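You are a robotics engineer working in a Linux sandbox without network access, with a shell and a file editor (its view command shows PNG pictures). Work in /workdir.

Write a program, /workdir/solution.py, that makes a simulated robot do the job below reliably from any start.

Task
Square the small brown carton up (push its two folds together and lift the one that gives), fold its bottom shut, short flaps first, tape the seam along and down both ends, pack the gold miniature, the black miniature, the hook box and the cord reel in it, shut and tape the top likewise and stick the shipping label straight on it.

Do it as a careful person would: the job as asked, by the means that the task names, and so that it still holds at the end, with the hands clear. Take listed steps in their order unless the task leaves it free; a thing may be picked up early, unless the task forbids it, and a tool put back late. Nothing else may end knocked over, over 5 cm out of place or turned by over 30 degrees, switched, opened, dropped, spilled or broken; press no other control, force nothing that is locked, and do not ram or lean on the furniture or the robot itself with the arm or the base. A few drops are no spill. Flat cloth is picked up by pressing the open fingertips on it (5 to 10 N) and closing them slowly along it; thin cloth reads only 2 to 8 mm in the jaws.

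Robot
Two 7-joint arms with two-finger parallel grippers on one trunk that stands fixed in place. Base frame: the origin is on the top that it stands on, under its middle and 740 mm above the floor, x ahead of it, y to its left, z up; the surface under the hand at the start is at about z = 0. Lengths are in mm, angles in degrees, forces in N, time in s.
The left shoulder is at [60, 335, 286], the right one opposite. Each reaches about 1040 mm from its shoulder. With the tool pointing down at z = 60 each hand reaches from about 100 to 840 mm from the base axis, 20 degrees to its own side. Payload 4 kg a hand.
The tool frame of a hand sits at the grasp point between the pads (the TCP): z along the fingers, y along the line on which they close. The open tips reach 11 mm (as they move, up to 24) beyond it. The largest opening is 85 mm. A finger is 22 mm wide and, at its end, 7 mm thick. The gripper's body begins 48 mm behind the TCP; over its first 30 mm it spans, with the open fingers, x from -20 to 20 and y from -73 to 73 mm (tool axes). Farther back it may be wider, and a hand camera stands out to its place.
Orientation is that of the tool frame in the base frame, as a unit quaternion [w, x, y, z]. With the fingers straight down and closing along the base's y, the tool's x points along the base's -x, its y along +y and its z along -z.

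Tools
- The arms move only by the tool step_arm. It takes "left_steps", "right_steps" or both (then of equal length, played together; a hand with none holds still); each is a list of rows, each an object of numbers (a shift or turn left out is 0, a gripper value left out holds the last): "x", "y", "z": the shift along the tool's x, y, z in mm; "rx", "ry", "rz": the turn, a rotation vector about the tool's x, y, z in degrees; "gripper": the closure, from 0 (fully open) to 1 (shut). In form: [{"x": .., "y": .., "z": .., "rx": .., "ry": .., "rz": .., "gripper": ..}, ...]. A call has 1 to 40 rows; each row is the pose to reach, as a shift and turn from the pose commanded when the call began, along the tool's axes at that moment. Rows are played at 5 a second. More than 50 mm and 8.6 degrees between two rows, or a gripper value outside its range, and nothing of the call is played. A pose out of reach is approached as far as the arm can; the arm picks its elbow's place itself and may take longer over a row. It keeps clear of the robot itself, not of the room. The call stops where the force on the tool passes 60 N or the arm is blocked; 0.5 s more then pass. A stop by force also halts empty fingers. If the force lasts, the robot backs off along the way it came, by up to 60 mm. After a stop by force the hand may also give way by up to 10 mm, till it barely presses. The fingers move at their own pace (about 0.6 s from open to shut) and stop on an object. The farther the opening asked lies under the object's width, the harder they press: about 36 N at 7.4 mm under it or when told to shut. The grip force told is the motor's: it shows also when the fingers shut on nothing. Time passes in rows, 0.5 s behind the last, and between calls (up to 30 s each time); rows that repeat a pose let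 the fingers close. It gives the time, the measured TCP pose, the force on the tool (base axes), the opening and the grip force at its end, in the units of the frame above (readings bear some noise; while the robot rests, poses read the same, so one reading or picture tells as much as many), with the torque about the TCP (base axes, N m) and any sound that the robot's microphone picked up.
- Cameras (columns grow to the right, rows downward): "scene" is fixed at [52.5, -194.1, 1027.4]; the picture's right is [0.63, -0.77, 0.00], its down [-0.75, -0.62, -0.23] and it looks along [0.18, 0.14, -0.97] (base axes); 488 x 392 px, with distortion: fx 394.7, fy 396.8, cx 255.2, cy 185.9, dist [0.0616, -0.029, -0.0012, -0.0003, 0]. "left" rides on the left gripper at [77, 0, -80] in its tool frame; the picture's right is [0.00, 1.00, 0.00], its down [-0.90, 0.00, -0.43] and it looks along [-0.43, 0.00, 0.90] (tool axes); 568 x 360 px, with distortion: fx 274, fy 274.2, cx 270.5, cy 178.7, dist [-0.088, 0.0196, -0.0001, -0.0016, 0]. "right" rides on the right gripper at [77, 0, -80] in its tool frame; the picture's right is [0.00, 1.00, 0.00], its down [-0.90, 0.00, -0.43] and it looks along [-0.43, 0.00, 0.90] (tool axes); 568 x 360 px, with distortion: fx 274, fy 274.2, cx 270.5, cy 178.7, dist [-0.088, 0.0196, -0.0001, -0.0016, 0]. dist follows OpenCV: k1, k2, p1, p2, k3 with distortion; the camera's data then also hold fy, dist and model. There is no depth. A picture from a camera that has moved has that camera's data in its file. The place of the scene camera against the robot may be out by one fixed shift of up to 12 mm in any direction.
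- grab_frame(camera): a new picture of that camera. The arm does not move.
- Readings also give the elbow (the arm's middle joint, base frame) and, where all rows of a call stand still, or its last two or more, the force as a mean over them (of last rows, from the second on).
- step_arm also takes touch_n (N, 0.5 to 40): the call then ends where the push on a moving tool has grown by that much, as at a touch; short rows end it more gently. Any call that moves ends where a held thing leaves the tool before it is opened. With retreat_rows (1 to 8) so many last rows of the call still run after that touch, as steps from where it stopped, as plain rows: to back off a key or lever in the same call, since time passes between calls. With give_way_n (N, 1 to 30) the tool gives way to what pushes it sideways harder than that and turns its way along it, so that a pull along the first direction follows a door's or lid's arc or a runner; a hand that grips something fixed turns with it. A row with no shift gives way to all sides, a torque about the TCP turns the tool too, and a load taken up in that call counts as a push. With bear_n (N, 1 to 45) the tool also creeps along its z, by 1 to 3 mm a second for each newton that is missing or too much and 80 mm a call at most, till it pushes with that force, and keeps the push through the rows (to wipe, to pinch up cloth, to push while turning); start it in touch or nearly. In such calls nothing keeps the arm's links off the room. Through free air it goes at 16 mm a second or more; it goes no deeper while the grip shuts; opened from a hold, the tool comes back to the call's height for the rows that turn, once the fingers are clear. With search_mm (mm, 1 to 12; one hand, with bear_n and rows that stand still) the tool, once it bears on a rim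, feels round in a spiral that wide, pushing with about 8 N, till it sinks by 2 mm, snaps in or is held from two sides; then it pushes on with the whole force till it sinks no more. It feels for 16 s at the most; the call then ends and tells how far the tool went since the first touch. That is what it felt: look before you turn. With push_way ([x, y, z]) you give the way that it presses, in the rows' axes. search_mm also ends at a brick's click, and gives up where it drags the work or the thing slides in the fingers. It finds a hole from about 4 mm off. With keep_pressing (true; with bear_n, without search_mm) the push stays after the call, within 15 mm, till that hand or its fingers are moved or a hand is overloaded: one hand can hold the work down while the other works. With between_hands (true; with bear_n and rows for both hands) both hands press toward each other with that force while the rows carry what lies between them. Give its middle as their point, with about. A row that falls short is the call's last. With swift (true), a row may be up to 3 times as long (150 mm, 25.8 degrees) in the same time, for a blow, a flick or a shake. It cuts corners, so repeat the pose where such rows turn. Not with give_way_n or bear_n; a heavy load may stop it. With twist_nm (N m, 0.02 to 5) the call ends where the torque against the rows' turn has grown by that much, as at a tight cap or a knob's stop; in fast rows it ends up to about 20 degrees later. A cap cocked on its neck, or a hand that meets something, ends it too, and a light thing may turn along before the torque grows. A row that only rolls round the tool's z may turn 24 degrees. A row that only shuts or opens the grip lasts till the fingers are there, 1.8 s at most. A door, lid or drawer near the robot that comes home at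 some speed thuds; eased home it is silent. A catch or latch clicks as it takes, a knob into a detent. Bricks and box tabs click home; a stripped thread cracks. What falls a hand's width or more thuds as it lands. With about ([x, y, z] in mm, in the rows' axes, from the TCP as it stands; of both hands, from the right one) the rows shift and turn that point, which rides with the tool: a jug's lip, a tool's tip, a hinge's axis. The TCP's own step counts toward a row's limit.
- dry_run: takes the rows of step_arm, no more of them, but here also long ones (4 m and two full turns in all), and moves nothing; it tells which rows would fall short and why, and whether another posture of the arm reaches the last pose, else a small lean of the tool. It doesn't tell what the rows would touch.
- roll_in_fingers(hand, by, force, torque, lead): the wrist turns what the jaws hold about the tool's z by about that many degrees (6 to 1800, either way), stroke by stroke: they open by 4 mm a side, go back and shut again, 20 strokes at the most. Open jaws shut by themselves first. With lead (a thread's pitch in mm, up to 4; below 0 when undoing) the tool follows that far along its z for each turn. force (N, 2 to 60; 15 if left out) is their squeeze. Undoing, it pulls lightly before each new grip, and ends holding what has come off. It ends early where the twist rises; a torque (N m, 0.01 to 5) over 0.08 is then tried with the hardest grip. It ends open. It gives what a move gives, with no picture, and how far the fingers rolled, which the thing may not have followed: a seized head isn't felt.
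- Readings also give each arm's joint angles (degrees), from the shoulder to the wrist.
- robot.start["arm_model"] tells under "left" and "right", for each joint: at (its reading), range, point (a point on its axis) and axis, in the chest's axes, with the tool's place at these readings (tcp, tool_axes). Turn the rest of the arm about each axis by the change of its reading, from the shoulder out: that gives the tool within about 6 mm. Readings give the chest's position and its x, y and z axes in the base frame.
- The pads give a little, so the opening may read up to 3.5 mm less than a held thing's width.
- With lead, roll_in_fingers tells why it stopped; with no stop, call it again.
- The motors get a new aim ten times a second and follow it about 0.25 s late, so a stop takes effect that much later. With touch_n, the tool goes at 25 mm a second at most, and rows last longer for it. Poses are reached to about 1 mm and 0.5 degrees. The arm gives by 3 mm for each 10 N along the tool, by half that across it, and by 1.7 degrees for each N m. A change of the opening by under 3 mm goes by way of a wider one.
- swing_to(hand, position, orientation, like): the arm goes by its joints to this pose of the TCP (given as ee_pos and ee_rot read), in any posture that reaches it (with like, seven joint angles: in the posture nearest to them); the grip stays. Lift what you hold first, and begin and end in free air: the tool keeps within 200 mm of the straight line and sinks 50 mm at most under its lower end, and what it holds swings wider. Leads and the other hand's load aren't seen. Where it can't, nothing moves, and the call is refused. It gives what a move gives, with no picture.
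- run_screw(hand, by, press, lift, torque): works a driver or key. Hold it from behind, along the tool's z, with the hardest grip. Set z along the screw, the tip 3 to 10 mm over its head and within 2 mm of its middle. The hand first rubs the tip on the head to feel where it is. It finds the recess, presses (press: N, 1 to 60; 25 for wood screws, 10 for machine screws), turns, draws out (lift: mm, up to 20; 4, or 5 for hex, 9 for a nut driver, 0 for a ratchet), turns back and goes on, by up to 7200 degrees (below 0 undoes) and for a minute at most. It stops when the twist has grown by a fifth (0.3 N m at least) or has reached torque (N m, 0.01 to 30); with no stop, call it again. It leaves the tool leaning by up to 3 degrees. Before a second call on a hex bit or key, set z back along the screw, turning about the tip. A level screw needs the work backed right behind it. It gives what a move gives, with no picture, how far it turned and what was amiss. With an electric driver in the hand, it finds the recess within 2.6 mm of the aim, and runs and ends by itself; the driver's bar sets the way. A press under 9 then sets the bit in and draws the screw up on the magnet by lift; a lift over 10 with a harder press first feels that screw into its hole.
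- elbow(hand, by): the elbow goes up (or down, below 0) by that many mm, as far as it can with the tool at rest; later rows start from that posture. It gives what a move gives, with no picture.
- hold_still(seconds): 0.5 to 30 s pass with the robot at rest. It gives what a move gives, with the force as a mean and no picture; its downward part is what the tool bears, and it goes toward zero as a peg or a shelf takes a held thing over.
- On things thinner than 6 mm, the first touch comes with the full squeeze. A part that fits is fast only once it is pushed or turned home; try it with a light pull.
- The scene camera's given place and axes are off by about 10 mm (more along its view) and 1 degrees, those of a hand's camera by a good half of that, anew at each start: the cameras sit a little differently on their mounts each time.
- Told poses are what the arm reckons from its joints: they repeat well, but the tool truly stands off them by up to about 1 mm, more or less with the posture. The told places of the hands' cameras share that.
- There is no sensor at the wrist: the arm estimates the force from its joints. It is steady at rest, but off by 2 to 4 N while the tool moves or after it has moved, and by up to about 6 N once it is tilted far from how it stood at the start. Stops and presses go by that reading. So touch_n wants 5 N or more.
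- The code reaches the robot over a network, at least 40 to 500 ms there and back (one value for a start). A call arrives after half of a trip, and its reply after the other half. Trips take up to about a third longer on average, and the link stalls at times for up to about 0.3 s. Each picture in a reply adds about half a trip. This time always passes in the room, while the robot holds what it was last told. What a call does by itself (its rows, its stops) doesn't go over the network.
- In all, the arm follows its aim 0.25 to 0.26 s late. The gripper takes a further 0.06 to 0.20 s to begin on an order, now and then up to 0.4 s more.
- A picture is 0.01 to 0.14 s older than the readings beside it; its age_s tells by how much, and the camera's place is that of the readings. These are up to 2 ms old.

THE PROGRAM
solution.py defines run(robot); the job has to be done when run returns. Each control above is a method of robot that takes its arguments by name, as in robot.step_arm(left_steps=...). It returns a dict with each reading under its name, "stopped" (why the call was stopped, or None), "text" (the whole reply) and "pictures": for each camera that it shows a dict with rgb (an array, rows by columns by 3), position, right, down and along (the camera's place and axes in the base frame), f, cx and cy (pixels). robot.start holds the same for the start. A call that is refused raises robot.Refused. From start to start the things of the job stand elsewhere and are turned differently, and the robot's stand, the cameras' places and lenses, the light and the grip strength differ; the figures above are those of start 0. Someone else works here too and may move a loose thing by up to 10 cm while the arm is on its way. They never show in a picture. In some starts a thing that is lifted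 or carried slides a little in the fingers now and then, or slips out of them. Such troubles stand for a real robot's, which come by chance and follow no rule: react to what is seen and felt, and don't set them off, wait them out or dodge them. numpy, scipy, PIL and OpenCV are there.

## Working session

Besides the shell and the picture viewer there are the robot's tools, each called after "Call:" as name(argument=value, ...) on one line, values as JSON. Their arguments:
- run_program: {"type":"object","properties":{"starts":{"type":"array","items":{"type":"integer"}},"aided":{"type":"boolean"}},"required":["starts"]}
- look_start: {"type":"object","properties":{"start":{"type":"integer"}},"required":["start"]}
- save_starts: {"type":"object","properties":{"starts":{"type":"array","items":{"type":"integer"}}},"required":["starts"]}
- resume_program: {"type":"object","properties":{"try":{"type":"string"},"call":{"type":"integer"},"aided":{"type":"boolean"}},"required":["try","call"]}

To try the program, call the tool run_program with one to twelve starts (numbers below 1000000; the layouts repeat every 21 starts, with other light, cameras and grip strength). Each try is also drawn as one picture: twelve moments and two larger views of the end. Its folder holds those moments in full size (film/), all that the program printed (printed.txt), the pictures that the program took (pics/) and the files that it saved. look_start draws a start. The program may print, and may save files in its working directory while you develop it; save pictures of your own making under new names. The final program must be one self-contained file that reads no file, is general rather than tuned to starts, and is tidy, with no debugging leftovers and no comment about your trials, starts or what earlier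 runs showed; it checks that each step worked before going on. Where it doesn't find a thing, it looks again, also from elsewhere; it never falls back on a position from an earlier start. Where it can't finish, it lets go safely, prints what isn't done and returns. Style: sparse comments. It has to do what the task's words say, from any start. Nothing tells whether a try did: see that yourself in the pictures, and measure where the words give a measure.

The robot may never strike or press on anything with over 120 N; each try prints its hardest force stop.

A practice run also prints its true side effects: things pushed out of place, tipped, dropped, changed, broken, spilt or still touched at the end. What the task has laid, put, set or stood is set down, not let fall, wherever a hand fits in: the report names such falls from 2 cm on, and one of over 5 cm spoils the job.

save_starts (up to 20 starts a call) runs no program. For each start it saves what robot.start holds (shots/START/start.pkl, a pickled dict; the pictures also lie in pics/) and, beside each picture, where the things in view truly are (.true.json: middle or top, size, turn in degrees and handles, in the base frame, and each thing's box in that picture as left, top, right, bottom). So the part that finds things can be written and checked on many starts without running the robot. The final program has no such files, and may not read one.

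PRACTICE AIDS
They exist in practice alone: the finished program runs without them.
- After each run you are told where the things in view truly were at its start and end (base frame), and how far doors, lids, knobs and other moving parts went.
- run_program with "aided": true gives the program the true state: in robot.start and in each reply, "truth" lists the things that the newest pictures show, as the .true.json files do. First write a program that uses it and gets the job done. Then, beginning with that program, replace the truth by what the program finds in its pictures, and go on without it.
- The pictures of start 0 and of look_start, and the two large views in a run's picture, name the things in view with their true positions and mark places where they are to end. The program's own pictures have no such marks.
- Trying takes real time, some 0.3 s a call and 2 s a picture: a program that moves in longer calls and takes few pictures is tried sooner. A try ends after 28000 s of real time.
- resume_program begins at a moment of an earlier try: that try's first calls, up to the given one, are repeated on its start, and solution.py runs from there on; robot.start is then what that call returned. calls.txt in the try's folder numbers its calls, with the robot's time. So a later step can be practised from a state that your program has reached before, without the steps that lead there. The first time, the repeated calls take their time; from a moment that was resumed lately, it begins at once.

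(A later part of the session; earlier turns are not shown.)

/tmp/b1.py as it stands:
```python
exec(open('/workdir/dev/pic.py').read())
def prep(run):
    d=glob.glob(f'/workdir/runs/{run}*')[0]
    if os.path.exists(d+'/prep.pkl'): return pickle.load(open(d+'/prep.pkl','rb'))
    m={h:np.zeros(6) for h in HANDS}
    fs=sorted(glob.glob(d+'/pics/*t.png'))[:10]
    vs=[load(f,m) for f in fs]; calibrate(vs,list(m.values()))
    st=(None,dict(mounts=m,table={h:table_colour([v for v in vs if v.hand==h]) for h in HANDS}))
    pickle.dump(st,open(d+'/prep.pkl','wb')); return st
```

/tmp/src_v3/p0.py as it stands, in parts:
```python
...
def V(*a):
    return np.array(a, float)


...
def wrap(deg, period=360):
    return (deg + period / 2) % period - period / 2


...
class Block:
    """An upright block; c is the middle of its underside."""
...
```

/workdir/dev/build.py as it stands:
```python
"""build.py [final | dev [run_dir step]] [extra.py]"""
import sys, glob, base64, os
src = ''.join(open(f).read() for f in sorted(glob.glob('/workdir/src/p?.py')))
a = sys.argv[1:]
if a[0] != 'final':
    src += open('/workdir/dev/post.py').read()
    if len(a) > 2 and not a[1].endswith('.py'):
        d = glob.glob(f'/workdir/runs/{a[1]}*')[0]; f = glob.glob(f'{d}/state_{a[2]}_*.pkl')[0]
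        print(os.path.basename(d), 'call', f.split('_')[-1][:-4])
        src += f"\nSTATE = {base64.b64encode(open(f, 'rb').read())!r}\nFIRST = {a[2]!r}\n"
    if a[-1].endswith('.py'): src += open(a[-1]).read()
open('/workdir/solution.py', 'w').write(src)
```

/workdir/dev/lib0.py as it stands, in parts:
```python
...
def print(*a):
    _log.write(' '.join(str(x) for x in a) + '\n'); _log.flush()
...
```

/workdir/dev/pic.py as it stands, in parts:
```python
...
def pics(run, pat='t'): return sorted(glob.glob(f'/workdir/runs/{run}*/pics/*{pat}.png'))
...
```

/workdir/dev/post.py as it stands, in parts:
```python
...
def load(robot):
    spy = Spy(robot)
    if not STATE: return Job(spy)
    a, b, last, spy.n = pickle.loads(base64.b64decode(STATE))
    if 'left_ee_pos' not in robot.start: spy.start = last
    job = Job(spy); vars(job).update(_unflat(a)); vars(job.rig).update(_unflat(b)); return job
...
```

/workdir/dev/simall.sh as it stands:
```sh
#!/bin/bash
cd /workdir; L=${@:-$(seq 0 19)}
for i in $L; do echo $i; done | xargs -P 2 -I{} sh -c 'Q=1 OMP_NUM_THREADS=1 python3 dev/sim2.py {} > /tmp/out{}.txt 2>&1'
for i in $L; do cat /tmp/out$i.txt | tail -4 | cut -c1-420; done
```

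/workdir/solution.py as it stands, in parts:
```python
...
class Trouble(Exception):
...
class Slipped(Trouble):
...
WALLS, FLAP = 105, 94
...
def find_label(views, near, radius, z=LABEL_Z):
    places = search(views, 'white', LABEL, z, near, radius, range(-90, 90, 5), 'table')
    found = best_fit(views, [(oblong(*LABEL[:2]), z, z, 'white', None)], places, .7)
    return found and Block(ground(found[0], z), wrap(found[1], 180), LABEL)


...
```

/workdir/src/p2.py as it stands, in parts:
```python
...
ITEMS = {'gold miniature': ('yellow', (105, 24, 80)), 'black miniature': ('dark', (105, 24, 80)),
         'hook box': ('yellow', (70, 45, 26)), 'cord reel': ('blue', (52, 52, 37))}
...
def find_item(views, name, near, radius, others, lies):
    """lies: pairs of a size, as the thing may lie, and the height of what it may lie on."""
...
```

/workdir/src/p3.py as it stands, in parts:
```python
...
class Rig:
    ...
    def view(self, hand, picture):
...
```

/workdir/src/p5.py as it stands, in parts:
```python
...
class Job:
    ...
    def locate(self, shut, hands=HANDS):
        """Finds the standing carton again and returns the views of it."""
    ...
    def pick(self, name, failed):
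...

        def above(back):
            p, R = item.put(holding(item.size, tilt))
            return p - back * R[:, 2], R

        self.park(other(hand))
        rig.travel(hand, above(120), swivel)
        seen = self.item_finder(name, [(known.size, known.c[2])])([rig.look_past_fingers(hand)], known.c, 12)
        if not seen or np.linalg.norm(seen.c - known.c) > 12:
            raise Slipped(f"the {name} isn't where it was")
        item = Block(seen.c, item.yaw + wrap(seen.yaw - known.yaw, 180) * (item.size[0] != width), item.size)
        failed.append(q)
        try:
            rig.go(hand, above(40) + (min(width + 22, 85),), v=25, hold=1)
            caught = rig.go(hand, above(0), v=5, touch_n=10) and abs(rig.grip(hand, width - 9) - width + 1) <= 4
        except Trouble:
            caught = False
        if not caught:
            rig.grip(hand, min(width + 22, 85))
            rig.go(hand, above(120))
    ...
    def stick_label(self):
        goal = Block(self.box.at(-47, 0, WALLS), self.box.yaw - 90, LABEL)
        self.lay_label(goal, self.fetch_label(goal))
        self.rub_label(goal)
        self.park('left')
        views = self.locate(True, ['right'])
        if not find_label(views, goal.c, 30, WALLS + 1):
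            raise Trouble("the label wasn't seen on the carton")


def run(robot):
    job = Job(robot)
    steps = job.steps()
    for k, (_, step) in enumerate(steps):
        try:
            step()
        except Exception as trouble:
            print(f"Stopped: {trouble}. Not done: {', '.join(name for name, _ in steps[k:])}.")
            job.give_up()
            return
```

View /workdir/m0.png

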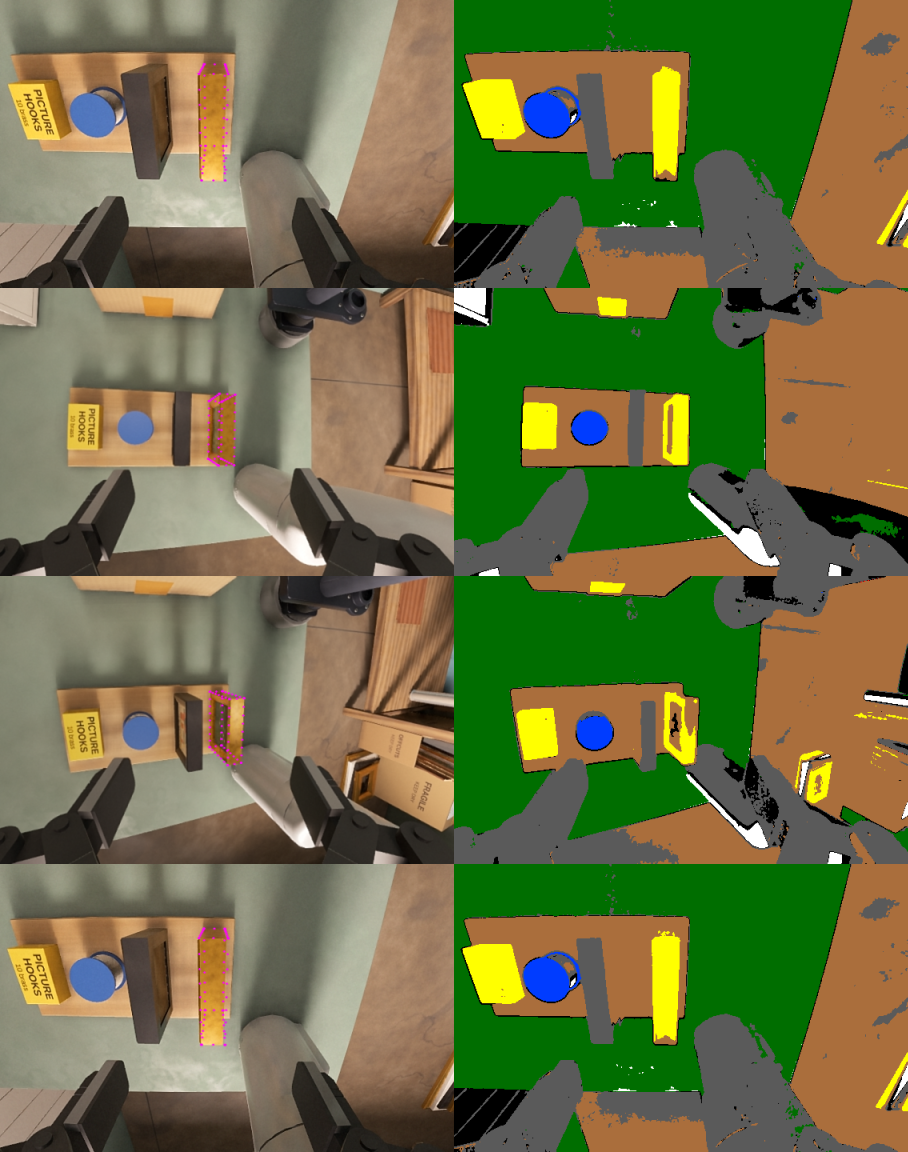

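```bash
cd /workdir; cat > /tmp/c4.py <<'E'
exec(open('/tmp/b1.py').read())
def hover_cases():
    if os.path.exists('/tmp/hov.pkl'): return pickle.load(open('/tmp/hov.pkl','rb'))
    out=[]
    for run in sorted(glob.glob('/workdir/runs/06[67]_start*')):
        run=os.path.basename(run)
        if run in ('066_start51','066_start56','067_start77'): continue
        st=prep(run); fs=pics(run); L=[view(f,st) for f in fs if 'left' in f][:5]; items={}
        for n in ('cord reel','gold miniature','hook box','black miniature'):
            items[n]=find_item(L,n,V(260,200),270,list(items.values()),[(ITEMS[n][1],11)])
        for f in fs[14:]:
            v=view(f,st)
            for n,b in items.items():
                d=v.tool[0]+120*v.tool[1][:,2]-b.c
                if np.linalg.norm(d[:2])<5 and d[2]<85: out.append((run,f,n,{k:(x.c,x.yaw,x.size) for k,x in items.items()}))
    pickle.dump(out,open('/tmp/hov.pkl','wb')); return out
E
cat > /tmp/c5.py <<'E'
exec(open('/tmp/c4.py').read())
res={}
for run,f,n,items in hover_cases():
    b=Block(*items[n]); v=view(f,prep(run)); s=find_item([v],n,b.c,12,[],[(b.size,11)])
    res.setdefault(n,[]).append(run[-2:]+':'+('None' if not s else '%d,%d,%d'%(*np.round((s.c-b.c)@b.R)[:2],round(wrap(s.yaw-b.yaw,180))*(n!='cord reel'))))
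for n,r in res.items(): print(n,*r)
E
python3 /tmp/c5.py
```

```text
gold miniature 42:1,-1,-1 43:-3,0,0 45:-1,2,0 46:8,-1,-1 49:-3,-1,0 52:-4,1,-1 53:0,1,0 55:2,-1,0 58:9,-4,0 59:-2,0,0 62:-3,0,0 63:2,-2,-2 65:-4,1,-1 68:0,0,0 69:-3,0,0 71:-12,-2,-1 71:3,-2,-1 72:-2,-1,0 75:-2,-1,-1 78:4,2,0 81:-3,2,-1 82:-2,1,0
black miniature 42:9,-4,5 43:-1,-1,0 45:0,1,0 46:7,0,0 49:-6,0,0 52:-2,-1,0 53:13,0,0 55:1,0,0 58:10,-3,0 59:0,-1,0 62:-6,0,0 63:9,-4,4 65:-2,1,0 68:0,0,0 69:-2,2,-1 71:-1,-1,-1 72:-5,-1,0 75:2,0,0 78:-2,0,-1 81:-2,1,0 82:-2,1,0
hook box 42:1,-1,0 43:-2,0,0 45:1,-1,0 46:-1,-1,0 49:0,0,0 52:1,0,1 53:4,4,-2 55:0,2,0 58:3,1,0 59:-2,1,0 62:-1,-3,0 63:2,-2,0 65:0,0,0 68:0,-4,0 69:-3,-1,0 71:-1,0,0 72:-1,1,0 75:0,-1,0 78:-1,0,0 81:-1,2,-1 82:0,-2,0
cord reel 42:0,0,0 43:0,0,0 45:0,0,0 46:0,0,0 49:0,1,0 52:0,0,0 53:0,2,0 55:-1,0,0 58:1,3,0 59:-1,0,0 62:0,1,0 63:0,2,0 65:0,1,0 68:-1,-3,0 69:-2,-2,0 71:1,-1,0 72:-1,0,0 75:0,0,0 78:-2,-1,0 81:-2,1,0 82:0,0,0
```

```bash
cd /workdir; python3 - <<'E'
s=open('src/p5.py').read()
old=s[s.index("        if not seen or np.linalg.norm(seen.c - known.c) > 12:"):s.index("        failed.append(q)")]
new='''        if not seen or (np.abs((seen.c - known.c) @ known.R)[:2] > (16, 9)).any():
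            raise Slipped(f"the {name} isn't where it was")
        item = Block((seen.c + known.c) / 2, item.yaw + wrap(seen.yaw - known.yaw, 180) / 2 * (item.size[0] != width), item.size)
'''
s=s.replace(old,new)
old=s[s.index("        views = self.locate(True, ['right'])\n        if not find_label(views, goal.c"):s.index("\n\ndef run(robot)")]
new='''        label = find_label(self.locate(True, ['right']), goal.c, 30, WALLS + 1)
        if not label or abs(wrap(label.yaw - self.box.yaw, 90)) > 4:
            raise Trouble("the label wasn't seen lying straight on the carton")
'''
s=s.replace(old,new)
open('src/p5.py','w').write(s)
E
python3 dev/build.py dev; SKIP=1 bash dev/simall.sh 3 14 | cut -c1-300; python3 dev/build.py final; tail -28 solution.py
```

```text
3 888s cpu 16 fold_long_flaps1391:r.q6=3 view_box*1161*:r.q6=3 tape*1472*:r.q6=1 tape1492:r.q6=-1 park*1055*:r.q6=-1 move_carton1072:r.q6=3 carry*1317*:r.q7=1 pack_one1651:r.q4=3
14 877s cpu 17 fold_long_flaps1388:l.wrist/mast=-1 fold_long_flaps1391:r.q6=3 view_box*1161*:r.q6=3 tape*1472*:r.q6=3 tape1492:r.q6=1 park*1055*:r.q6=1 tape1492:r.finger/label=5

        rig.travel('left', box.put(backing(25, 190)))
        rig.move([backing(25, 190), backing(20, 70)], within=box, v=25)
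        rig.move(backing(1, 70), within=box, v=5)
        for y in (0, -19, 19, -36, 36):
            rig.move(right=[rubbing(48, y, 8), rubbing(48, y, -4), rubbing(-54, y, -4), rubbing(-54, y, 8)], within=goal, v=12)
        rig.move([box.put(backing(20, 70)), box.put(backing(30, 200))], goal.put(rubbing(20, 0, 130)), v=25)

    def stick_label(self):
        goal = Block(self.box.at(-47, 0, WALLS), self.box.yaw - 90, LABEL)
        self.lay_label(goal, self.fetch_label(goal))
        self.rub_label(goal)
        self.park('left')
        label = find_label(self.locate(True, ['right']), goal.c, 30, WALLS + 1)
        if not label or abs(wrap(label.yaw - self.box.yaw, 90)) > 4:
            raise Trouble("the label wasn't seen lying straight on the carton")


def run(robot):
    job = Job(robot)
    steps = job.steps()
    for k, (_, step) in enumerate(steps):
        try:
            step()
        except Exception as trouble:
            print(f"Stopped: {trouble}. Not done: {', '.join(name for name, _ in steps[k:])}.")
            job.give_up()
            return
```

Call:
run_program(starts=[84,85,87,88,91,94,95,97,100,101,98,83])

```text
start 84: the program ran to its end; ended at 1148 s after 411 calls; force stops 0; side effects: none; picture: runs/068_start84/film.png
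truly, at the start (base frame, mm): small brown carton middle [132.0, -104.0, 2.0], turned -98.0 degrees; gold miniature middle [44.0, 195.0, 51.0], turned 89.0 degrees; small brown carton inside top [88.0, -98.0, 99.0], turned -98.0 degrees; black miniature middle [109.0, 194.0, 51.0], turned 89.0 degrees; hook box middle [257.0, 192.0, 24.0], turned 89.0 degrees; cord reel middle [178.0, 193.0, 30.0], turned 89.0 degrees; shipping label middle [313.0, -312.0, 75.0], turned -86.0 degrees; carton leaflet middle [583.0, -137.0, 133.0], turned -88.0 degrees; label feeder middle [338.0, -310.0, 38.0], turned -86.0 degrees; small brown carton left top flap middle [229.0, -102.0, 9.0], turned to 0.0 degrees (shut 90.0, open 0.0); small brown carton front top flap middle [230.0, -117.0, 2.0], turned to 0.0 degrees (shut 90.0, open 0.0); order board middle [154.0, 194.0, 6.0], turned 89.0 degrees; small brown carton back top flap middle [205.0, -306.0, 12.0], turned to 0.0 degrees (shut 90.0, open 0.0)
truly, at the end (base frame, mm): small brown carton middle [129.0, -99.0, 52.0], turned 88.0 degrees; shipping label middle [177.0, -102.0, 105.0], turned 178.0 degrees; small brown carton left top flap middle [222.0, -163.0, 99.0], turned to 89.8 degrees (shut 90.0, open 0.0); small brown carton left wall middle [222.0, -212.0, 52.0], turned to 88.4 degrees (shut 90.0, open 0.0); small brown carton back top flap middle [275.0, -99.0, 103.0], turned to 89.9 degrees (shut 90.0, open 0.0); small brown carton front top flap middle [177.0, -101.0, 103.0], turned to 90.1 degrees (shut 90.0, open 0.0); label feeder middle [338.0, -310.0, 38.0], turned -86.0 degrees; small brown carton back wall middle [323.0, -101.0, 52.0], turned to 91.6 degrees (shut 90.0, open 0.0); small brown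 carton right top flap middle [229.0, -36.0, 99.0], turned to 89.8 degrees (shut 90.0, open 0.0); red tape gun middle [138.0, -496.0, 29.0], turned 6.0 degrees; small brown carton right wall middle [230.0, 12.0, 52.0], turned to 88.4 degrees (shut 90.0, open 0.0); carton leaflet middle [583.0, -137.0, 133.0], turned -88.0 degrees; order board middle [154.0, 194.0, 6.0], turned 89.0 degrees
truly, parts that move: small brown carton left top flap turns from 90 (shut) to 0 (open) degrees: 0 at the start, 0 to 93.8 on the way, 89.8 at the end; small brown carton front top flap turns from 90 (shut) to 0 (open) degrees: 0 at the start, -0.1 to 90.3 on the way, 90.1 at the end; small brown carton back top flap turns from 90 (shut) to 0 (open) degrees: 0 at the start, -5.2 to 90.2 on the way, 89.9 at the end; small brown carton back wall turns from 90 (shut) to 0 (open) degrees: 178 at the start, 45 to 178 on the way, 91.6 at the end; small brown carton back bottom flap turns from 90 (shut) to 0 (open) degrees: 0 at the start, -1 to 90.3 on the way, 90 at the end; small brown carton left wall turns from 90 (shut) to 0 (open) degrees: 2 at the start, 2 to 135 on the way, 88.4 at the end; small brown carton left bottom flap turns from 90 (shut) to 0 (open) degrees: 0 at the start, -0.4 to 93.9 on the way, 89.8 at the end; small brown carton front bottom flap turns from 90 (shut) to 0 (open) degrees: 0 at the start, -4.9 to 90.2 on the way, 90 at the end

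start 85: the program ran to its end; ended at 1113 s after 378 calls; force stops 0; side effects: none; picture: runs/068_start85/film.png
truly, at the start (base frame, mm): small brown carton middle [163.0, -64.0, 2.0], turned -99.0 degrees; gold miniature middle [495.0, 265.0, 51.0], turned -71.0 degrees; small brown carton inside top [119.0, -57.0, 99.0], turned -99.0 degrees; black miniature middle [434.0, 243.0, 51.0], turned -71.0 degrees; hook box middle [294.0, 194.0, 24.0], turned -71.0 degrees; cord reel middle [368.0, 220.0, 30.0], turned -71.0 degrees; shipping label middle [323.0, -316.0, 75.0], turned -99.0 degrees; carton leaflet middle [578.0, -121.0, 133.0], turned -85.0 degrees; small brown carton left top flap middle [260.0, -64.0, 9.0], turned to 0.0 degrees (shut 90.0, open 0.0); small brown carton front top flap middle [261.0, -80.0, 2.0], turned to 0.0 degrees (shut 90.0, open 0.0); order board middle [391.0, 228.0, 6.0], turned -71.0 degrees; label feeder middle [349.0, -320.0, 38.0], turned -99.0 degrees; small brown carton left wall middle [166.0, -49.0, 9.0], turned to 2.0 degrees (shut 90.0, open 0.0); small brown carton back top flap middle [231.0, -267.0, 12.0], turned to 0.0 degrees (shut 90.0, open 0.0); small brown carton back wall middle [133.0, -252.0, 12.0], turned to 178.0 degrees (shut 90.0, open 0.0); blue team shirt middle [654.0, 220.0, 31.0], its own corners (two of the hem, then the upper outer ends) [[686.0, 232.0, 9.0], [660.0, 238.0, 1.0], [596.0, 307.0, 1.0], [681.0, 121.0, 2.0]], the middle of its top edge [610.0, 204.0, 2.0], 21% lying open
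truly, at the end (base frame, mm): small brown carton middle [129.0, -97.0, 52.0], turned 87.0 degrees; shipping label middle [178.0, -100.0, 105.0], turned 177.0 degrees; small brown carton left top flap middle [220.0, -163.0, 99.0], turned to 89.8 degrees (shut 90.0, open 0.0); small brown carton left wall middle [220.0, -211.0, 52.0], turned to 88.0 degrees (shut 90.0, open 0.0); small brown carton back top flap middle [274.0, -99.0, 103.0], turned to 89.9 degrees (shut 90.0, open 0.0); small brown carton front top flap middle [177.0, -100.0, 103.0], turned to 90.0 degrees (shut 90.0, open 0.0); label feeder middle [349.0, -320.0, 38.0], turned -99.0 degrees; small brown carton back wall middle [322.0, -101.0, 52.0], turned to 92.0 degrees (shut 90.0, open 0.0); small brown carton right top flap middle [230.0, -36.0, 99.0], turned to 89.8 degrees (shut 90.0, open 0.0); red tape gun middle [178.0, -499.0, 29.0], turned 6.0 degrees; small brown carton right wall middle [231.0, 13.0, 52.0], turned to 88.0 degrees (shut 90.0, open 0.0); order board middle [391.0, 228.0, 6.0], turned -71.0 degrees; carton leaflet middle [578.0, -121.0, 133.0], turned -85.0 degrees
truly, parts that move: small brown carton left top flap turns from 90 (shut) to 0 (open) degrees: 0 at the start, 0 to 93.9 on the way, 89.8 at the end; small brown carton front top flap turns from 90 (shut) to 0 (open) degrees: 0 at the start, -0.2 to 90.2 on the way, 90 at the end; small brown carton left wall turns from 90 (shut) to 0 (open) degrees: 2 at the start, 2 to 132.9 on the way, 88 at the end; small brown carton back top flap turns from 90 (shut) to 0 (open) degrees: 0 at the start, -4.9 to 90.2 on the way, 89.9 at the end; small brown carton back wall turns from 90 (shut) to 0 (open) degrees: 178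 at the start, 47.1 to 178 on the way, 92 at the end; small brown carton back bottom flap turns from 90 (shut) to 0 (open) degrees: 0 at the start, -1.1 to 90.2 on the way, 90 at the end; small brown carton left bottom flap turns from 90 (shut) to 0 (open) degrees: 0 at the start, 0 to 94 on the way, 89.8 at the end; small brown carton front bottom flap turns from 90 (shut) to 0 (open) degrees: 0 at the start, -4.8 to 90.2 on the way, 90 at the end

start 87: the program ran to its end; ended at 1159 s after 392 calls; force stops 0; side effects: none; picture: runs/068_start87/film.png
truly, at the start (base frame, mm): small brown carton middle [164.0, -89.0, 2.0], turned -121.0 degrees; gold miniature middle [233.0, 102.0, 51.0], turned -180.0 degrees; small brown carton inside top [126.0, -66.0, 99.0], turned -121.0 degrees; black miniature middle [232.0, 167.0, 51.0], turned -180.0 degrees; hook box middle [231.0, 315.0, 24.0], turned -180.0 degrees; cord reel middle [232.0, 236.0, 30.0], turned -180.0 degrees; shipping label middle [323.0, -329.0, 75.0], turned -88.0 degrees; carton leaflet middle [575.0, -177.0, 133.0], turned -82.0 degrees; label feeder middle [349.0, -328.0, 38.0], turned -88.0 degrees; order board middle [232.0, 212.0, 6.0], turned -180.0 degrees; small brown carton left top flap middle [253.0, -125.0, 9.0], turned to 0.0 degrees (shut 90.0, open 0.0); small brown carton front top flap middle [249.0, -140.0, 2.0], turned to 0.0 degrees (shut 90.0, open 0.0); blue team shirt middle [654.0, 221.0, 31.0], its own corners (two of the hem, then the upper outer ends) [[686.0, 232.0, 9.0], [660.0, 239.0, 1.0], [596.0, 307.0, 1.0], [681.0, 121.0, 2.0]], the middle of its top edge [610.0, 204.0, 2.0], 21% lying open
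truly, at the end (base frame, mm): small brown carton middle [139.0, -95.0, 52.0], turned 89.0 degrees; shipping label middle [188.0, -96.0, 105.0], turned 179.0 degrees; small brown carton left top flap middle [233.0, -158.0, 99.0], turned to 89.8 degrees (shut 90.0, open 0.0); small brown carton left wall middle [233.0, -207.0, 52.0], turned to 88.5 degrees (shut 90.0, open 0.0); small brown carton back top flap middle [285.0, -94.0, 103.0], turned to 90.0 degrees (shut 90.0, open 0.0); small brown carton front top flap middle [187.0, -96.0, 103.0], turned to 90.1 degrees (shut 90.0, open 0.0); label feeder middle [349.0, -328.0, 38.0], turned -88.0 degrees; small brown carton back wall middle [333.0, -95.0, 52.0], turned to 91.5 degrees (shut 90.0, open 0.0); small brown carton right top flap middle [239.0, -31.0, 99.0], turned to 89.8 degrees (shut 90.0, open 0.0); small brown carton right wall middle [239.0, 17.0, 52.0], turned to 88.5 degrees (shut 90.0, open 0.0); carton leaflet middle [575.0, -177.0, 133.0], turned -82.0 degrees; red tape gun middle [145.0, -527.0, 29.0], turned -6.0 degrees; order board middle [232.0, 212.0, 6.0], turned -180.0 degrees
truly, parts that move: small brown carton left top flap turns from 90 (shut) to 0 (open) degrees: 0 at the start, -0.1 to 94 on the way, 89.8 at the end; small brown carton front top flap turns from 90 (shut) to 0 (open) degrees: 0 at the start, -0.1 to 90.2 on the way, 90.1 at the end; small brown carton back top flap turns from 90 (shut) to 0 (open) degrees: 0 at the start, -4.4 to 90.2 on the way, 90 at the end; small brown carton back wall turns from 90 (shut) to 0 (open) degrees: 178 at the start, 46 to 178 on the way, 91.5 at the end; small brown carton left wall turns from 90 (shut) to 0 (open) degrees: 2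 at the start, 2 to 134 on the way, 88.5 at the end; small brown carton left bottom flap turns from 90 (shut) to 0 (open) degrees: 0 at the start, 0 to 94.8 on the way, 89.8 at the end; small brown carton front bottom flap turns from 90 (shut) to 0 (open) degrees: 0 at the start, -3.9 to 90.2 on the way, 90 at the end; small brown carton right top flap turns from 90 (shut) to 0 (open) degrees: -0 at the start, -0.8 to 94.8 on the way, 89.8 at the end

start 88: the program ran to its end; ended at 1084 s after 402 calls; force stops 0; side effects: none; picture: runs/068_start88/film.png
truly, at the start (base frame, mm): small brown carton middle [156.0, -100.0, 2.0], turned -93.0 degrees; gold miniature middle [329.0, 290.0, 51.0], turned -14.0 degrees; small brown carton inside top [112.0, -97.0, 99.0], turned -93.0 degrees; black miniature middle [314.0, 227.0, 51.0], turned -14.0 degrees; hook box middle [280.0, 83.0, 24.0], turned -14.0 degrees; cord reel middle [298.0, 160.0, 30.0], turned -14.0 degrees; shipping label middle [339.0, -307.0, 75.0], turned -91.0 degrees; carton leaflet middle [583.0, -164.0, 133.0], turned -87.0 degrees; order board middle [304.0, 183.0, 6.0], turned -14.0 degrees; small brown carton left top flap middle [252.0, -89.0, 9.0], turned to 0.0 degrees (shut 90.0, open 0.0); small brown carton front top flap middle [255.0, -105.0, 2.0], turned to 0.0 degrees (shut 90.0, open 0.0); label feeder middle [365.0, -308.0, 38.0], turned -91.0 degrees; small brown carton back top flap middle [245.0, -294.0, 12.0], turned to 0.0 degrees (shut 90.0, open 0.0); small brown carton left wall middle [157.0, -85.0, 9.0], turned to 2.0 degrees (shut 90.0, open 0.0); small brown carton back wall middle [147.0, -289.0, 12.0], turned to 178.0 degrees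 (shut 90.0, open 0.0)
truly, at the end (base frame, mm): small brown carton middle [147.0, -96.0, 52.0], turned 88.0 degrees; shipping label middle [195.0, -99.0, 105.0], turned 178.0 degrees; small brown carton left top flap middle [239.0, -160.0, 99.0], turned to 89.8 degrees (shut 90.0, open 0.0); small brown carton left wall middle [239.0, -208.0, 52.0], turned to 88.0 degrees (shut 90.0, open 0.0); small brown carton back top flap middle [292.0, -95.0, 103.0], turned to 90.0 degrees (shut 90.0, open 0.0); small brown carton front top flap middle [195.0, -98.0, 103.0], turned to 90.1 degrees (shut 90.0, open 0.0); label feeder middle [365.0, -308.0, 38.0], turned -91.0 degrees; small brown carton back wall middle [340.0, -97.0, 52.0], turned to 92.0 degrees (shut 90.0, open 0.0); small brown carton right top flap middle [247.0, -33.0, 99.0], turned to 89.8 degrees (shut 90.0, open 0.0); red tape gun middle [177.0, -478.0, 29.0], turned 12.0 degrees; small brown carton right wall middle [248.0, 15.0, 52.0], turned to 88.0 degrees (shut 90.0, open 0.0); carton leaflet middle [583.0, -164.0, 133.0], turned -87.0 degrees; order board middle [304.0, 184.0, 6.0], turned -14.0 degrees
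truly, parts that move: small brown carton left top flap turns from 90 (shut) to 0 (open) degrees: 0 at the start, 0 to 93.5 on the way, 89.8 at the end; small brown carton front top flap turns from 90 (shut) to 0 (open) degrees: 0 at the start, -0.2 to 90.2 on the way, 90.1 at the end; small brown carton back top flap turns from 90 (shut) to 0 (open) degrees: 0 at the start, -4.8 to 90.2 on the way, 90 at the end; small brown carton left wall turns from 90 (shut) to 0 (open) degrees: 2 at the start, 2 to 133.7 on the way, 88 at the end; small brown carton back wall turns from 90 (shut) to 0 (open) degrees: 178 at the start, 46.3 to 178 on the way, 92 at the end; small brown carton back bottom flap turns from 90 (shut) to 0 (open) degrees: 0 at the start, -1.1 to 90.3 on the way, 90 at the end; small brown carton left bottom flap turns from 90 (shut) to 0 (open) degrees: 0 at the start, 0 to 93.5 on the way, 89.8 at the end; small brown carton right top flap turns from 90 (shut) to 0 (open) degrees: -0 at the start, -0 to 94.2 on the way, 89.8 at the end

start 91: the program ran to its end; ended at 1044 s after 402 calls; force stops 0; side effects: none; picture: runs/068_start91/film.png
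truly, at the start (base frame, mm): gold miniature middle [373.0, 191.0, 51.0], turned -75.0 degrees; small brown carton inside top [126.0, -108.0, 99.0], turned -101.0 degrees; black miniature middle [310.0, 175.0, 51.0], turned -75.0 degrees; hook box middle [167.0, 138.0, 24.0], turned -75.0 degrees; cord reel middle [243.0, 158.0, 30.0], turned -75.0 degrees; shipping label middle [338.0, -343.0, 75.0], turned -92.0 degrees; carton leaflet middle [564.0, -176.0, 133.0], turned -87.0 degrees; label feeder middle [364.0, -344.0, 38.0], turned -92.0 degrees; order board middle [266.0, 164.0, 6.0], turned -75.0 degrees; blue team shirt middle [654.0, 221.0, 31.0], its own corners (two of the hem, then the upper outer ends) [[686.0, 232.0, 9.0], [660.0, 239.0, 1.0], [596.0, 307.0, 1.0], [681.0, 121.0, 2.0]], the middle of its top edge [610.0, 204.0, 2.0], 21% lying open; small brown carton left top flap middle [265.0, -119.0, 9.0], turned to 0.0 degrees (shut 90.0, open 0.0); small brown carton front top flap middle [266.0, -135.0, 2.0], turned to 0.0 degrees (shut 90.0, open 0.0); small brown carton back top flap middle [231.0, -321.0, 12.0], turned to 0.0 degrees (shut 90.0, open 0.0); small brown carton left wall middle [172.0, -102.0, 9.0], turned to 2.0 degrees (shut 90.0, open 0.0)
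truly, at the end (base frame, mm): small brown carton middle [147.0, -94.0, 52.0], turned 88.0 degrees; shipping label middle [197.0, -93.0, 105.0], turned 178.0 degrees; small brown carton left top flap middle [239.0, -158.0, 99.0], turned to 89.8 degrees (shut 90.0, open 0.0); small brown carton left wall middle [239.0, -207.0, 52.0], turned to 88.0 degrees (shut 90.0, open 0.0); small brown carton back top flap middle [292.0, -94.0, 103.0], turned to 90.0 degrees (shut 90.0, open 0.0); small brown carton front top flap middle [195.0, -96.0, 103.0], turned to 90.1 degrees (shut 90.0, open 0.0); label feeder middle [364.0, -344.0, 38.0], turned -92.0 degrees; small brown carton back wall middle [341.0, -96.0, 52.0], turned to 92.0 degrees (shut 90.0, open 0.0); small brown carton right top flap middle [248.0, -31.0, 99.0], turned to 89.8 degrees (shut 90.0, open 0.0); carton leaflet middle [564.0, -176.0, 133.0], turned -87.0 degrees; small brown carton right wall middle [249.0, 17.0, 52.0], turned to 88.0 degrees (shut 90.0, open 0.0); red tape gun middle [125.0, -511.0, 29.0], turned 0.0 degrees; order board middle [267.0, 164.0, 6.0], turned -76.0 degrees
truly, parts that move: small brown carton left top flap turns from 90 (shut) to 0 (open) degrees: 0 at the start, 0 to 93.9 on the way, 89.8 at the end; small brown carton front top flap turns from 90 (shut) to 0 (open) degrees: 0 at the start, -0.7 to 90.2 on the way, 90.1 at the end; small brown carton back top flap turns from 90 (shut) to 0 (open) degrees: 0 at the start, -4.8 to 90.2 on the way, 90 at the end; small brown carton left wall turns from 90 (shut) to 0 (open) degrees: 2 at the start, 2 to 132.4 on the way, 88 at the end; small brown carton back wall turns from 90 (shut) to 0 (open) degrees: 178 at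 the start, 47.6 to 178 on the way, 92 at the end; small brown carton back bottom flap turns from 90 (shut) to 0 (open) degrees: 0 at the start, 0 to 90.2 on the way, 90 at the end; small brown carton left bottom flap turns from 90 (shut) to 0 (open) degrees: 0 at the start, 0 to 94.1 on the way, 89.8 at the end; small brown carton front bottom flap turns from 90 (shut) to 0 (open) degrees: 0 at the start, -4.9 to 90.2 on the way, 90 at the end

start 94: the program ran to its end; ended at 1101 s after 443 calls; force stops 0; side effects: none; picture: runs/068_start94/film.png
truly, at the start (base frame, mm): gold miniature middle [278.0, 171.0, 51.0], turned -77.0 degrees; small brown carton inside top [78.0, -126.0, 99.0], turned -94.0 degrees; black miniature middle [215.0, 157.0, 51.0], turned -77.0 degrees; hook box middle [70.0, 124.0, 24.0], turned -77.0 degrees; cord reel middle [148.0, 142.0, 30.0], turned -77.0 degrees; shipping label middle [321.0, -366.0, 75.0], turned -83.0 degrees; label feeder middle [347.0, -363.0, 38.0], turned -83.0 degrees; carton leaflet middle [568.0, -243.0, 133.0], turned -90.0 degrees; small brown carton back top flap middle [206.0, -326.0, 12.0], turned to 0.0 degrees (shut 90.0, open 0.0); red tape gun middle [201.0, -533.0, 29.0], turned 2.0 degrees; small brown carton front top flap middle [221.0, -137.0, 2.0], turned to 0.0 degrees (shut 90.0, open 0.0); blue team shirt middle [654.0, 171.0, 31.0], its own corners (two of the hem, then the upper outer ends) [[686.0, 182.0, 9.0], [660.0, 189.0, 1.0], [596.0, 257.0, 1.0], [681.0, 71.0, 2.0]], the middle of its top edge [610.0, 154.0, 2.0], 21% lying open; small brown carton left top flap middle [218.0, -122.0, 9.0], turned to 0.0 degrees (shut 90.0, open 0.0); small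 brown carton back wall middle [108.0, -319.0, 12.0], turned to 178.0 degrees (shut 90.0, open 0.0)
truly, at the end (base frame, mm): small brown carton middle [135.0, -103.0, 52.0], turned 89.0 degrees; shipping label middle [184.0, -104.0, 105.0], turned 180.0 degrees; small brown carton left top flap middle [230.0, -165.0, 99.0], turned to 89.8 degrees (shut 90.0, open 0.0); small brown carton left wall middle [231.0, -213.0, 52.0], turned to 88.0 degrees (shut 90.0, open 0.0); small brown carton back top flap middle [281.0, -98.0, 103.0], turned to 90.0 degrees (shut 90.0, open 0.0); small brown carton front top flap middle [183.0, -104.0, 103.0], turned to 90.1 degrees (shut 90.0, open 0.0); label feeder middle [347.0, -363.0, 38.0], turned -83.0 degrees; small brown carton back wall middle [329.0, -98.0, 52.0], turned to 92.0 degrees (shut 90.0, open 0.0); small brown carton right top flap middle [234.0, -37.0, 99.0], turned to 89.8 degrees (shut 90.0, open 0.0); carton leaflet middle [568.0, -243.0, 133.0], turned -90.0 degrees; small brown carton right wall middle [233.0, 11.0, 52.0], turned to 88.0 degrees (shut 90.0, open 0.0); red tape gun middle [199.0, -531.0, 29.0], turned 2.0 degrees
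truly, parts that move: small brown carton back top flap turns from 90 (shut) to 0 (open) degrees: 0 at the start, -6.2 to 90.2 on the way, 90 at the end; small brown carton front top flap turns from 90 (shut) to 0 (open) degrees: 0 at the start, 0 to 90.2 on the way, 90.1 at the end; small brown carton left top flap turns from 90 (shut) to 0 (open) degrees: 0 at the start, 0 to 94.4 on the way, 89.8 at the end; small brown carton back wall turns from 90 (shut) to 0 (open) degrees: 178 at the start, 47.9 to 178 on the way, 92 at the end; small brown carton back bottom flap turns from 90 (shut) to 0 (open) degrees: 0 at the start, -1.7 to 90.2 on the way, 90 at the end; small brown carton left wall turns from 90 (shut) to 0 (open) degrees: 2 at the start, 2 to 132.1 on the way, 88 at the end; small brown carton left bottom flap turns from 90 (shut) to 0 (open) degrees: 0 at the start, 0 to 94.4 on the way, 89.8 at the end; small brown carton front bottom flap turns from 90 (shut) to 0 (open) degrees: 0 at the start, -6.9 to 90.2 on the way, 90 at the end
the hook box isn't where it was
the hook box wasn't caught

start 95: the program ran to its end; ended at 761 s after 285 calls; force stops 0; side effects: none; picture: runs/068_start95/film.png
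truly, at the start (base frame, mm): gold miniature middle [305.0, 86.0, 51.0], turned 172.0 degrees; small brown carton inside top [111.0, -27.0, 99.0], turned -96.0 degrees; black miniature middle [314.0, 150.0, 51.0], turned 172.0 degrees; hook box middle [334.0, 297.0, 24.0], turned 172.0 degrees; cord reel middle [323.0, 219.0, 30.0], turned 172.0 degrees; shipping label middle [329.0, -326.0, 75.0], turned -84.0 degrees; carton leaflet middle [536.0, -96.0, 133.0], turned -90.0 degrees; order board middle [320.0, 195.0, 6.0], turned 172.0 degrees; small brown carton left top flap middle [251.0, -27.0, 9.0], turned to 0.0 degrees (shut 90.0, open 0.0); small brown carton front top flap middle [253.0, -42.0, 2.0], turned to 0.0 degrees (shut 90.0, open 0.0); label feeder middle [355.0, -323.0, 38.0], turned -84.0 degrees; small brown carton back top flap middle [233.0, -231.0, 12.0], turned to 0.0 degrees (shut 90.0, open 0.0); small brown carton left wall middle [157.0, -17.0, 9.0], turned to 2.0 degrees (shut 90.0, open 0.0); small brown carton back wall middle [134.0, -220.0, 12.0], turned to 178.0 degrees (shut 90.0, open 0.0); blue team shirt middle [654.0, 220.0, 31.0], its own corners (two of the hem, then the upper outer ends) [[686.0, 232.0, 9.0], [660.0, 238.0, 1.0], [596.0, 307.0, 1.0], [681.0, 121.0, 2.0]], the middle of its top edge [610.0, 204.0, 2.0], 21% lying open
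truly, at the end (base frame, mm): small brown carton middle [141.0, -101.0, 52.0], turned 90.0 degrees; gold miniature middle [257.0, -143.0, 47.0], turned -90.0 degrees; black miniature middle [217.0, -142.0, 47.0], turned -90.0 degrees; hook box middle [238.0, -44.0, 20.0], turned 0.0 degrees; cord reel middle [96.0, 97.0, 26.0], turned -8.0 degrees; shipping label middle [329.0, -326.0, 75.0], turned -84.0 degrees; small brown carton right top flap middle [238.0, 11.0, 147.0], turned to 0.5 degrees (shut 90.0, open 0.0); small brown carton back top flap middle [334.0, -100.0, 151.0], turned to 1.0 degrees (shut 90.0, open 0.0); small brown carton left top flap middle [237.0, -212.0, 147.0], turned to 0.0 degrees (shut 90.0, open 0.0); carton leaflet middle [536.0, -96.0, 133.0], turned -90.0 degrees; small brown carton right wall middle [239.0, 12.0, 52.0], turned to 89.3 degrees (shut 90.0, open 0.0); small brown carton back wall middle [335.0, -100.0, 52.0], turned to 90.7 degrees (shut 90.0, open 0.0); label feeder middle [355.0, -323.0, 38.0], turned -84.0 degrees; order board middle [320.0, 195.0, 6.0], turned 172.0 degrees; small brown carton left wall middle [237.0, -212.0, 52.0], turned to 89.3 degrees (shut 90.0, open 0.0); red tape gun middle [139.0, -482.0, 29.0], turned 3.0 degrees
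truly, parts that move: small brown carton left top flap turns from 90 (shut) to 0 (open) degrees: 0 at the start, -0.1 to 0 on the way, 0 at the end; small brown carton front top flap turns from 90 (shut) to 0 (open) degrees: 0 at the start, -0.2 to 8.5 on the way, 0.9 at the end; small brown carton back top flap turns from 90 (shut) to 0 (open) degrees: 0 at the start, -0.9 to 10.7 on the way, 1 at the end; small brown carton left wall turns from 90 (shut) to 0 (open) degrees: 2 at the start, 2 to 135 on the way, 89.3 at the end; small brown carton back wall turns from 90 (shut) to 0 (open) degrees: 178 at the start, 45 to 178 on the way, 90.7 at the end; small brown carton left bottom flap turns from 90 (shut) to 0 (open) degrees: 0 at the start, 0 to 93.9 on the way, 89.8 at the end; small brown carton front bottom flap turns from 90 (shut) to 0 (open) degrees: 0 at the start, -5 to 90.2 on the way, 90 at the end; small brown carton back bottom flap turns from 90 (shut) to 0 (open) degrees: 0 at the start, -1 to 90.2 on the way, 90 at the end
the load slipped out of the left hand
Stopped: the cord reel wasn't found. Not done: pack it, shut and tape the top, stick the label on.

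start 97: the program ran to its end; ended at 1041 s after 394 calls; force stops 0; side effects: none; picture: runs/068_start97/film.png
truly, at the start (base frame, mm): gold miniature middle [191.0, 164.0, 51.0], turned 94.0 degrees; small brown carton inside top [70.0, -71.0, 99.0], turned -90.0 degrees; black miniature middle [256.0, 169.0, 51.0], turned 94.0 degrees; hook box middle [404.0, 180.0, 24.0], turned 94.0 degrees; cord reel middle [325.0, 174.0, 30.0], turned 94.0 degrees; shipping label middle [339.0, -346.0, 75.0], turned -90.0 degrees; carton leaflet middle [540.0, -166.0, 133.0], turned -90.0 degrees; label feeder middle [365.0, -346.0, 38.0], turned -90.0 degrees; order board middle [301.0, 172.0, 6.0], turned 94.0 degrees; small brown carton front top flap middle [214.0, -71.0, 2.0], turned to 0.0 degrees (shut 90.0, open 0.0); small brown carton left top flap middle [210.0, -56.0, 9.0], turned to 0.0 degrees (shut 90.0, open 0.0); small brown carton back top flap middle [214.0, -261.0, 12.0], turned to 0.0 degrees (shut 90.0, open 0.0); blue team shirt middle [654.0, 221.0, 31.0], its own corners (two of the hem, then the upper outer ends) [[686.0, 232.0, 9.0], [660.0, 239.0, 1.0], [596.0, 307.0, 1.0], [681.0, 121.0, 2.0]], the middle of its top edge [610.0, 204.0, 2.0], 21% lying open; small brown carton left wall middle [115.0, -56.0, 9.0], turned to 2.0 degrees (shut 90.0, open 0.0); small brown carton back wall middle [115.0, -261.0, 12.0], turned to 178.0 degrees (shut 90.0, open 0.0)
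truly, at the end (base frame, mm): small brown carton middle [146.0, -97.0, 52.0], turned 88.0 degrees; shipping label middle [196.0, -99.0, 105.0], turned 178.0 degrees; small brown carton left top flap middle [239.0, -161.0, 99.0], turned to 89.8 degrees (shut 90.0, open 0.0); small brown carton left wall middle [239.0, -209.0, 52.0], turned to 88.0 degrees (shut 90.0, open 0.0); small brown carton back top flap middle [292.0, -96.0, 103.0], turned to 90.0 degrees (shut 90.0, open 0.0); small brown carton front top flap middle [194.0, -99.0, 103.0], turned to 90.1 degrees (shut 90.0, open 0.0); label feeder middle [365.0, -346.0, 38.0], turned -90.0 degrees; small brown carton back wall middle [340.0, -98.0, 52.0], turned to 92.0 degrees (shut 90.0, open 0.0); small brown carton right top flap middle [247.0, -34.0, 99.0], turned to 89.8 degrees (shut 90.0, open 0.0); carton leaflet middle [540.0, -166.0, 133.0], turned -90.0 degrees; red tape gun middle [129.0, -480.0, 29.0], turned 5.0 degrees; small brown carton right wall middle [247.0, 14.0, 52.0], turned to 88.0 degrees (shut 90.0, open 0.0); order board middle [301.0, 172.0, 6.0], turned 94.0 degrees
truly, parts that move: small brown carton front top flap turns from 90 (shut) to 0 (open) degrees: 0 at the start, 0 to 90.2 on the way, 90.1 at the end; small brown carton left top flap turns from 90 (shut) to 0 (open) degrees: 0 at the start, 0 to 93.6 on the way, 89.8 at the end; small brown carton back top flap turns from 90 (shut) to 0 (open) degrees: 0 at the start, -5.1 to 90.2 on the way, 90 at the end; small brown carton left wall turns from 90 (shut) to 0 (open) degrees: 2 at the start, 2 to 132.7 on the way, 88 at the end; small brown carton back wall turns from 90 (shut) to 0 (open) degrees: 178 at the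 start, 47.3 to 178 on the way, 92 at the end; small brown carton back bottom flap turns from 90 (shut) to 0 (open) degrees: 0 at the start, -1.5 to 90.2 on the way, 90 at the end; small brown carton right top flap turns from 90 (shut) to 0 (open) degrees: -0 at the start, -0 to 94.3 on the way, 89.8 at the end; small brown carton right wall turns from 90 (shut) to 0 (open) degrees: 2 at the start, 2 to 132.7 on the way, 88 at the end

start 100: the program ran to its end; ended at 1064 s after 387 calls; force stops 0; side effects: none; picture: runs/068_start100/film.png
truly, at the start (base frame, mm): gold miniature middle [398.0, 312.0, 51.0], turned -15.0 degrees; small brown carton inside top [70.0, -71.0, 99.0], turned -90.0 degrees; black miniature middle [382.0, 249.0, 51.0], turned -15.0 degrees; hook box middle [344.0, 106.0, 24.0], turned -15.0 degrees; cord reel middle [364.0, 183.0, 30.0], turned -15.0 degrees; shipping label middle [339.0, -346.0, 75.0], turned -90.0 degrees; carton leaflet middle [540.0, -166.0, 133.0], turned -90.0 degrees; label feeder middle [365.0, -346.0, 38.0], turned -90.0 degrees; order board middle [370.0, 206.0, 6.0], turned -15.0 degrees; small brown carton back top flap middle [214.0, -261.0, 12.0], turned to 0.0 degrees (shut 90.0, open 0.0); small brown carton left top flap middle [210.0, -56.0, 9.0], turned to 0.0 degrees (shut 90.0, open 0.0); small brown carton front top flap middle [214.0, -71.0, 2.0], turned to 0.0 degrees (shut 90.0, open 0.0)
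truly, at the end (base frame, mm): small brown carton middle [147.0, -93.0, 52.0], turned 88.0 degrees; shipping label middle [197.0, -95.0, 105.0], turned 179.0 degrees; small brown carton left top flap middle [240.0, -157.0, 99.0], turned to 89.8 degrees (shut 90.0, open 0.0); small brown carton left wall middle [239.0, -205.0, 52.0], turned to 88.0 degrees (shut 90.0, open 0.0); small brown carton back top flap middle [292.0, -92.0, 103.0], turned to 90.0 degrees (shut 90.0, open 0.0); small brown carton front top flap middle [195.0, -95.0, 103.0], turned to 90.1 degrees (shut 90.0, open 0.0); label feeder middle [365.0, -346.0, 38.0], turned -90.0 degrees; small brown carton back wall middle [340.0, -94.0, 52.0], turned to 92.0 degrees (shut 90.0, open 0.0); small brown carton right top flap middle [248.0, -30.0, 99.0], turned to 89.8 degrees (shut 90.0, open 0.0); carton leaflet middle [540.0, -166.0, 133.0], turned -90.0 degrees; red tape gun middle [129.0, -482.0, 29.0], turned 5.0 degrees; small brown carton right wall middle [248.0, 18.0, 52.0], turned to 88.0 degrees (shut 90.0, open 0.0); order board middle [370.0, 206.0, 6.0], turned -15.0 degrees
truly, parts that move: small brown carton back top flap turns from 90 (shut) to 0 (open) degrees: 0 at the start, -5.1 to 90.2 on the way, 90 at the end; small brown carton left top flap turns from 90 (shut) to 0 (open) degrees: 0 at the start, 0 to 94 on the way, 89.8 at the end; small brown carton front top flap turns from 90 (shut) to 0 (open) degrees: 0 at the start, -0.4 to 90.2 on the way, 90.1 at the end; small brown carton back wall turns from 90 (shut) to 0 (open) degrees: 178 at the start, 47.9 to 178 on the way, 92 at the end; small brown carton back bottom flap turns from 90 (shut) to 0 (open) degrees: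 0 at the start, -1.5 to 90.3 on the way, 90 at the end; small brown carton left wall turns from 90 (shut) to 0 (open) degrees: 2 at the start, 2 to 132.1 on the way, 88 at the end; small brown carton right top flap turns from 90 (shut) to 0 (open) degrees: -0 at the start, -0 to 94.7 on the way, 89.8 at the end; small brown carton right wall turns from 90 (shut) to 0 (open) degrees: 2 at the start, 2 to 132.1 on the way, 88 at the end

start 101: the program ran to its end; ended at 1125 s after 392 calls; force stops 0; side effects: none; picture: runs/068_start101/film.png
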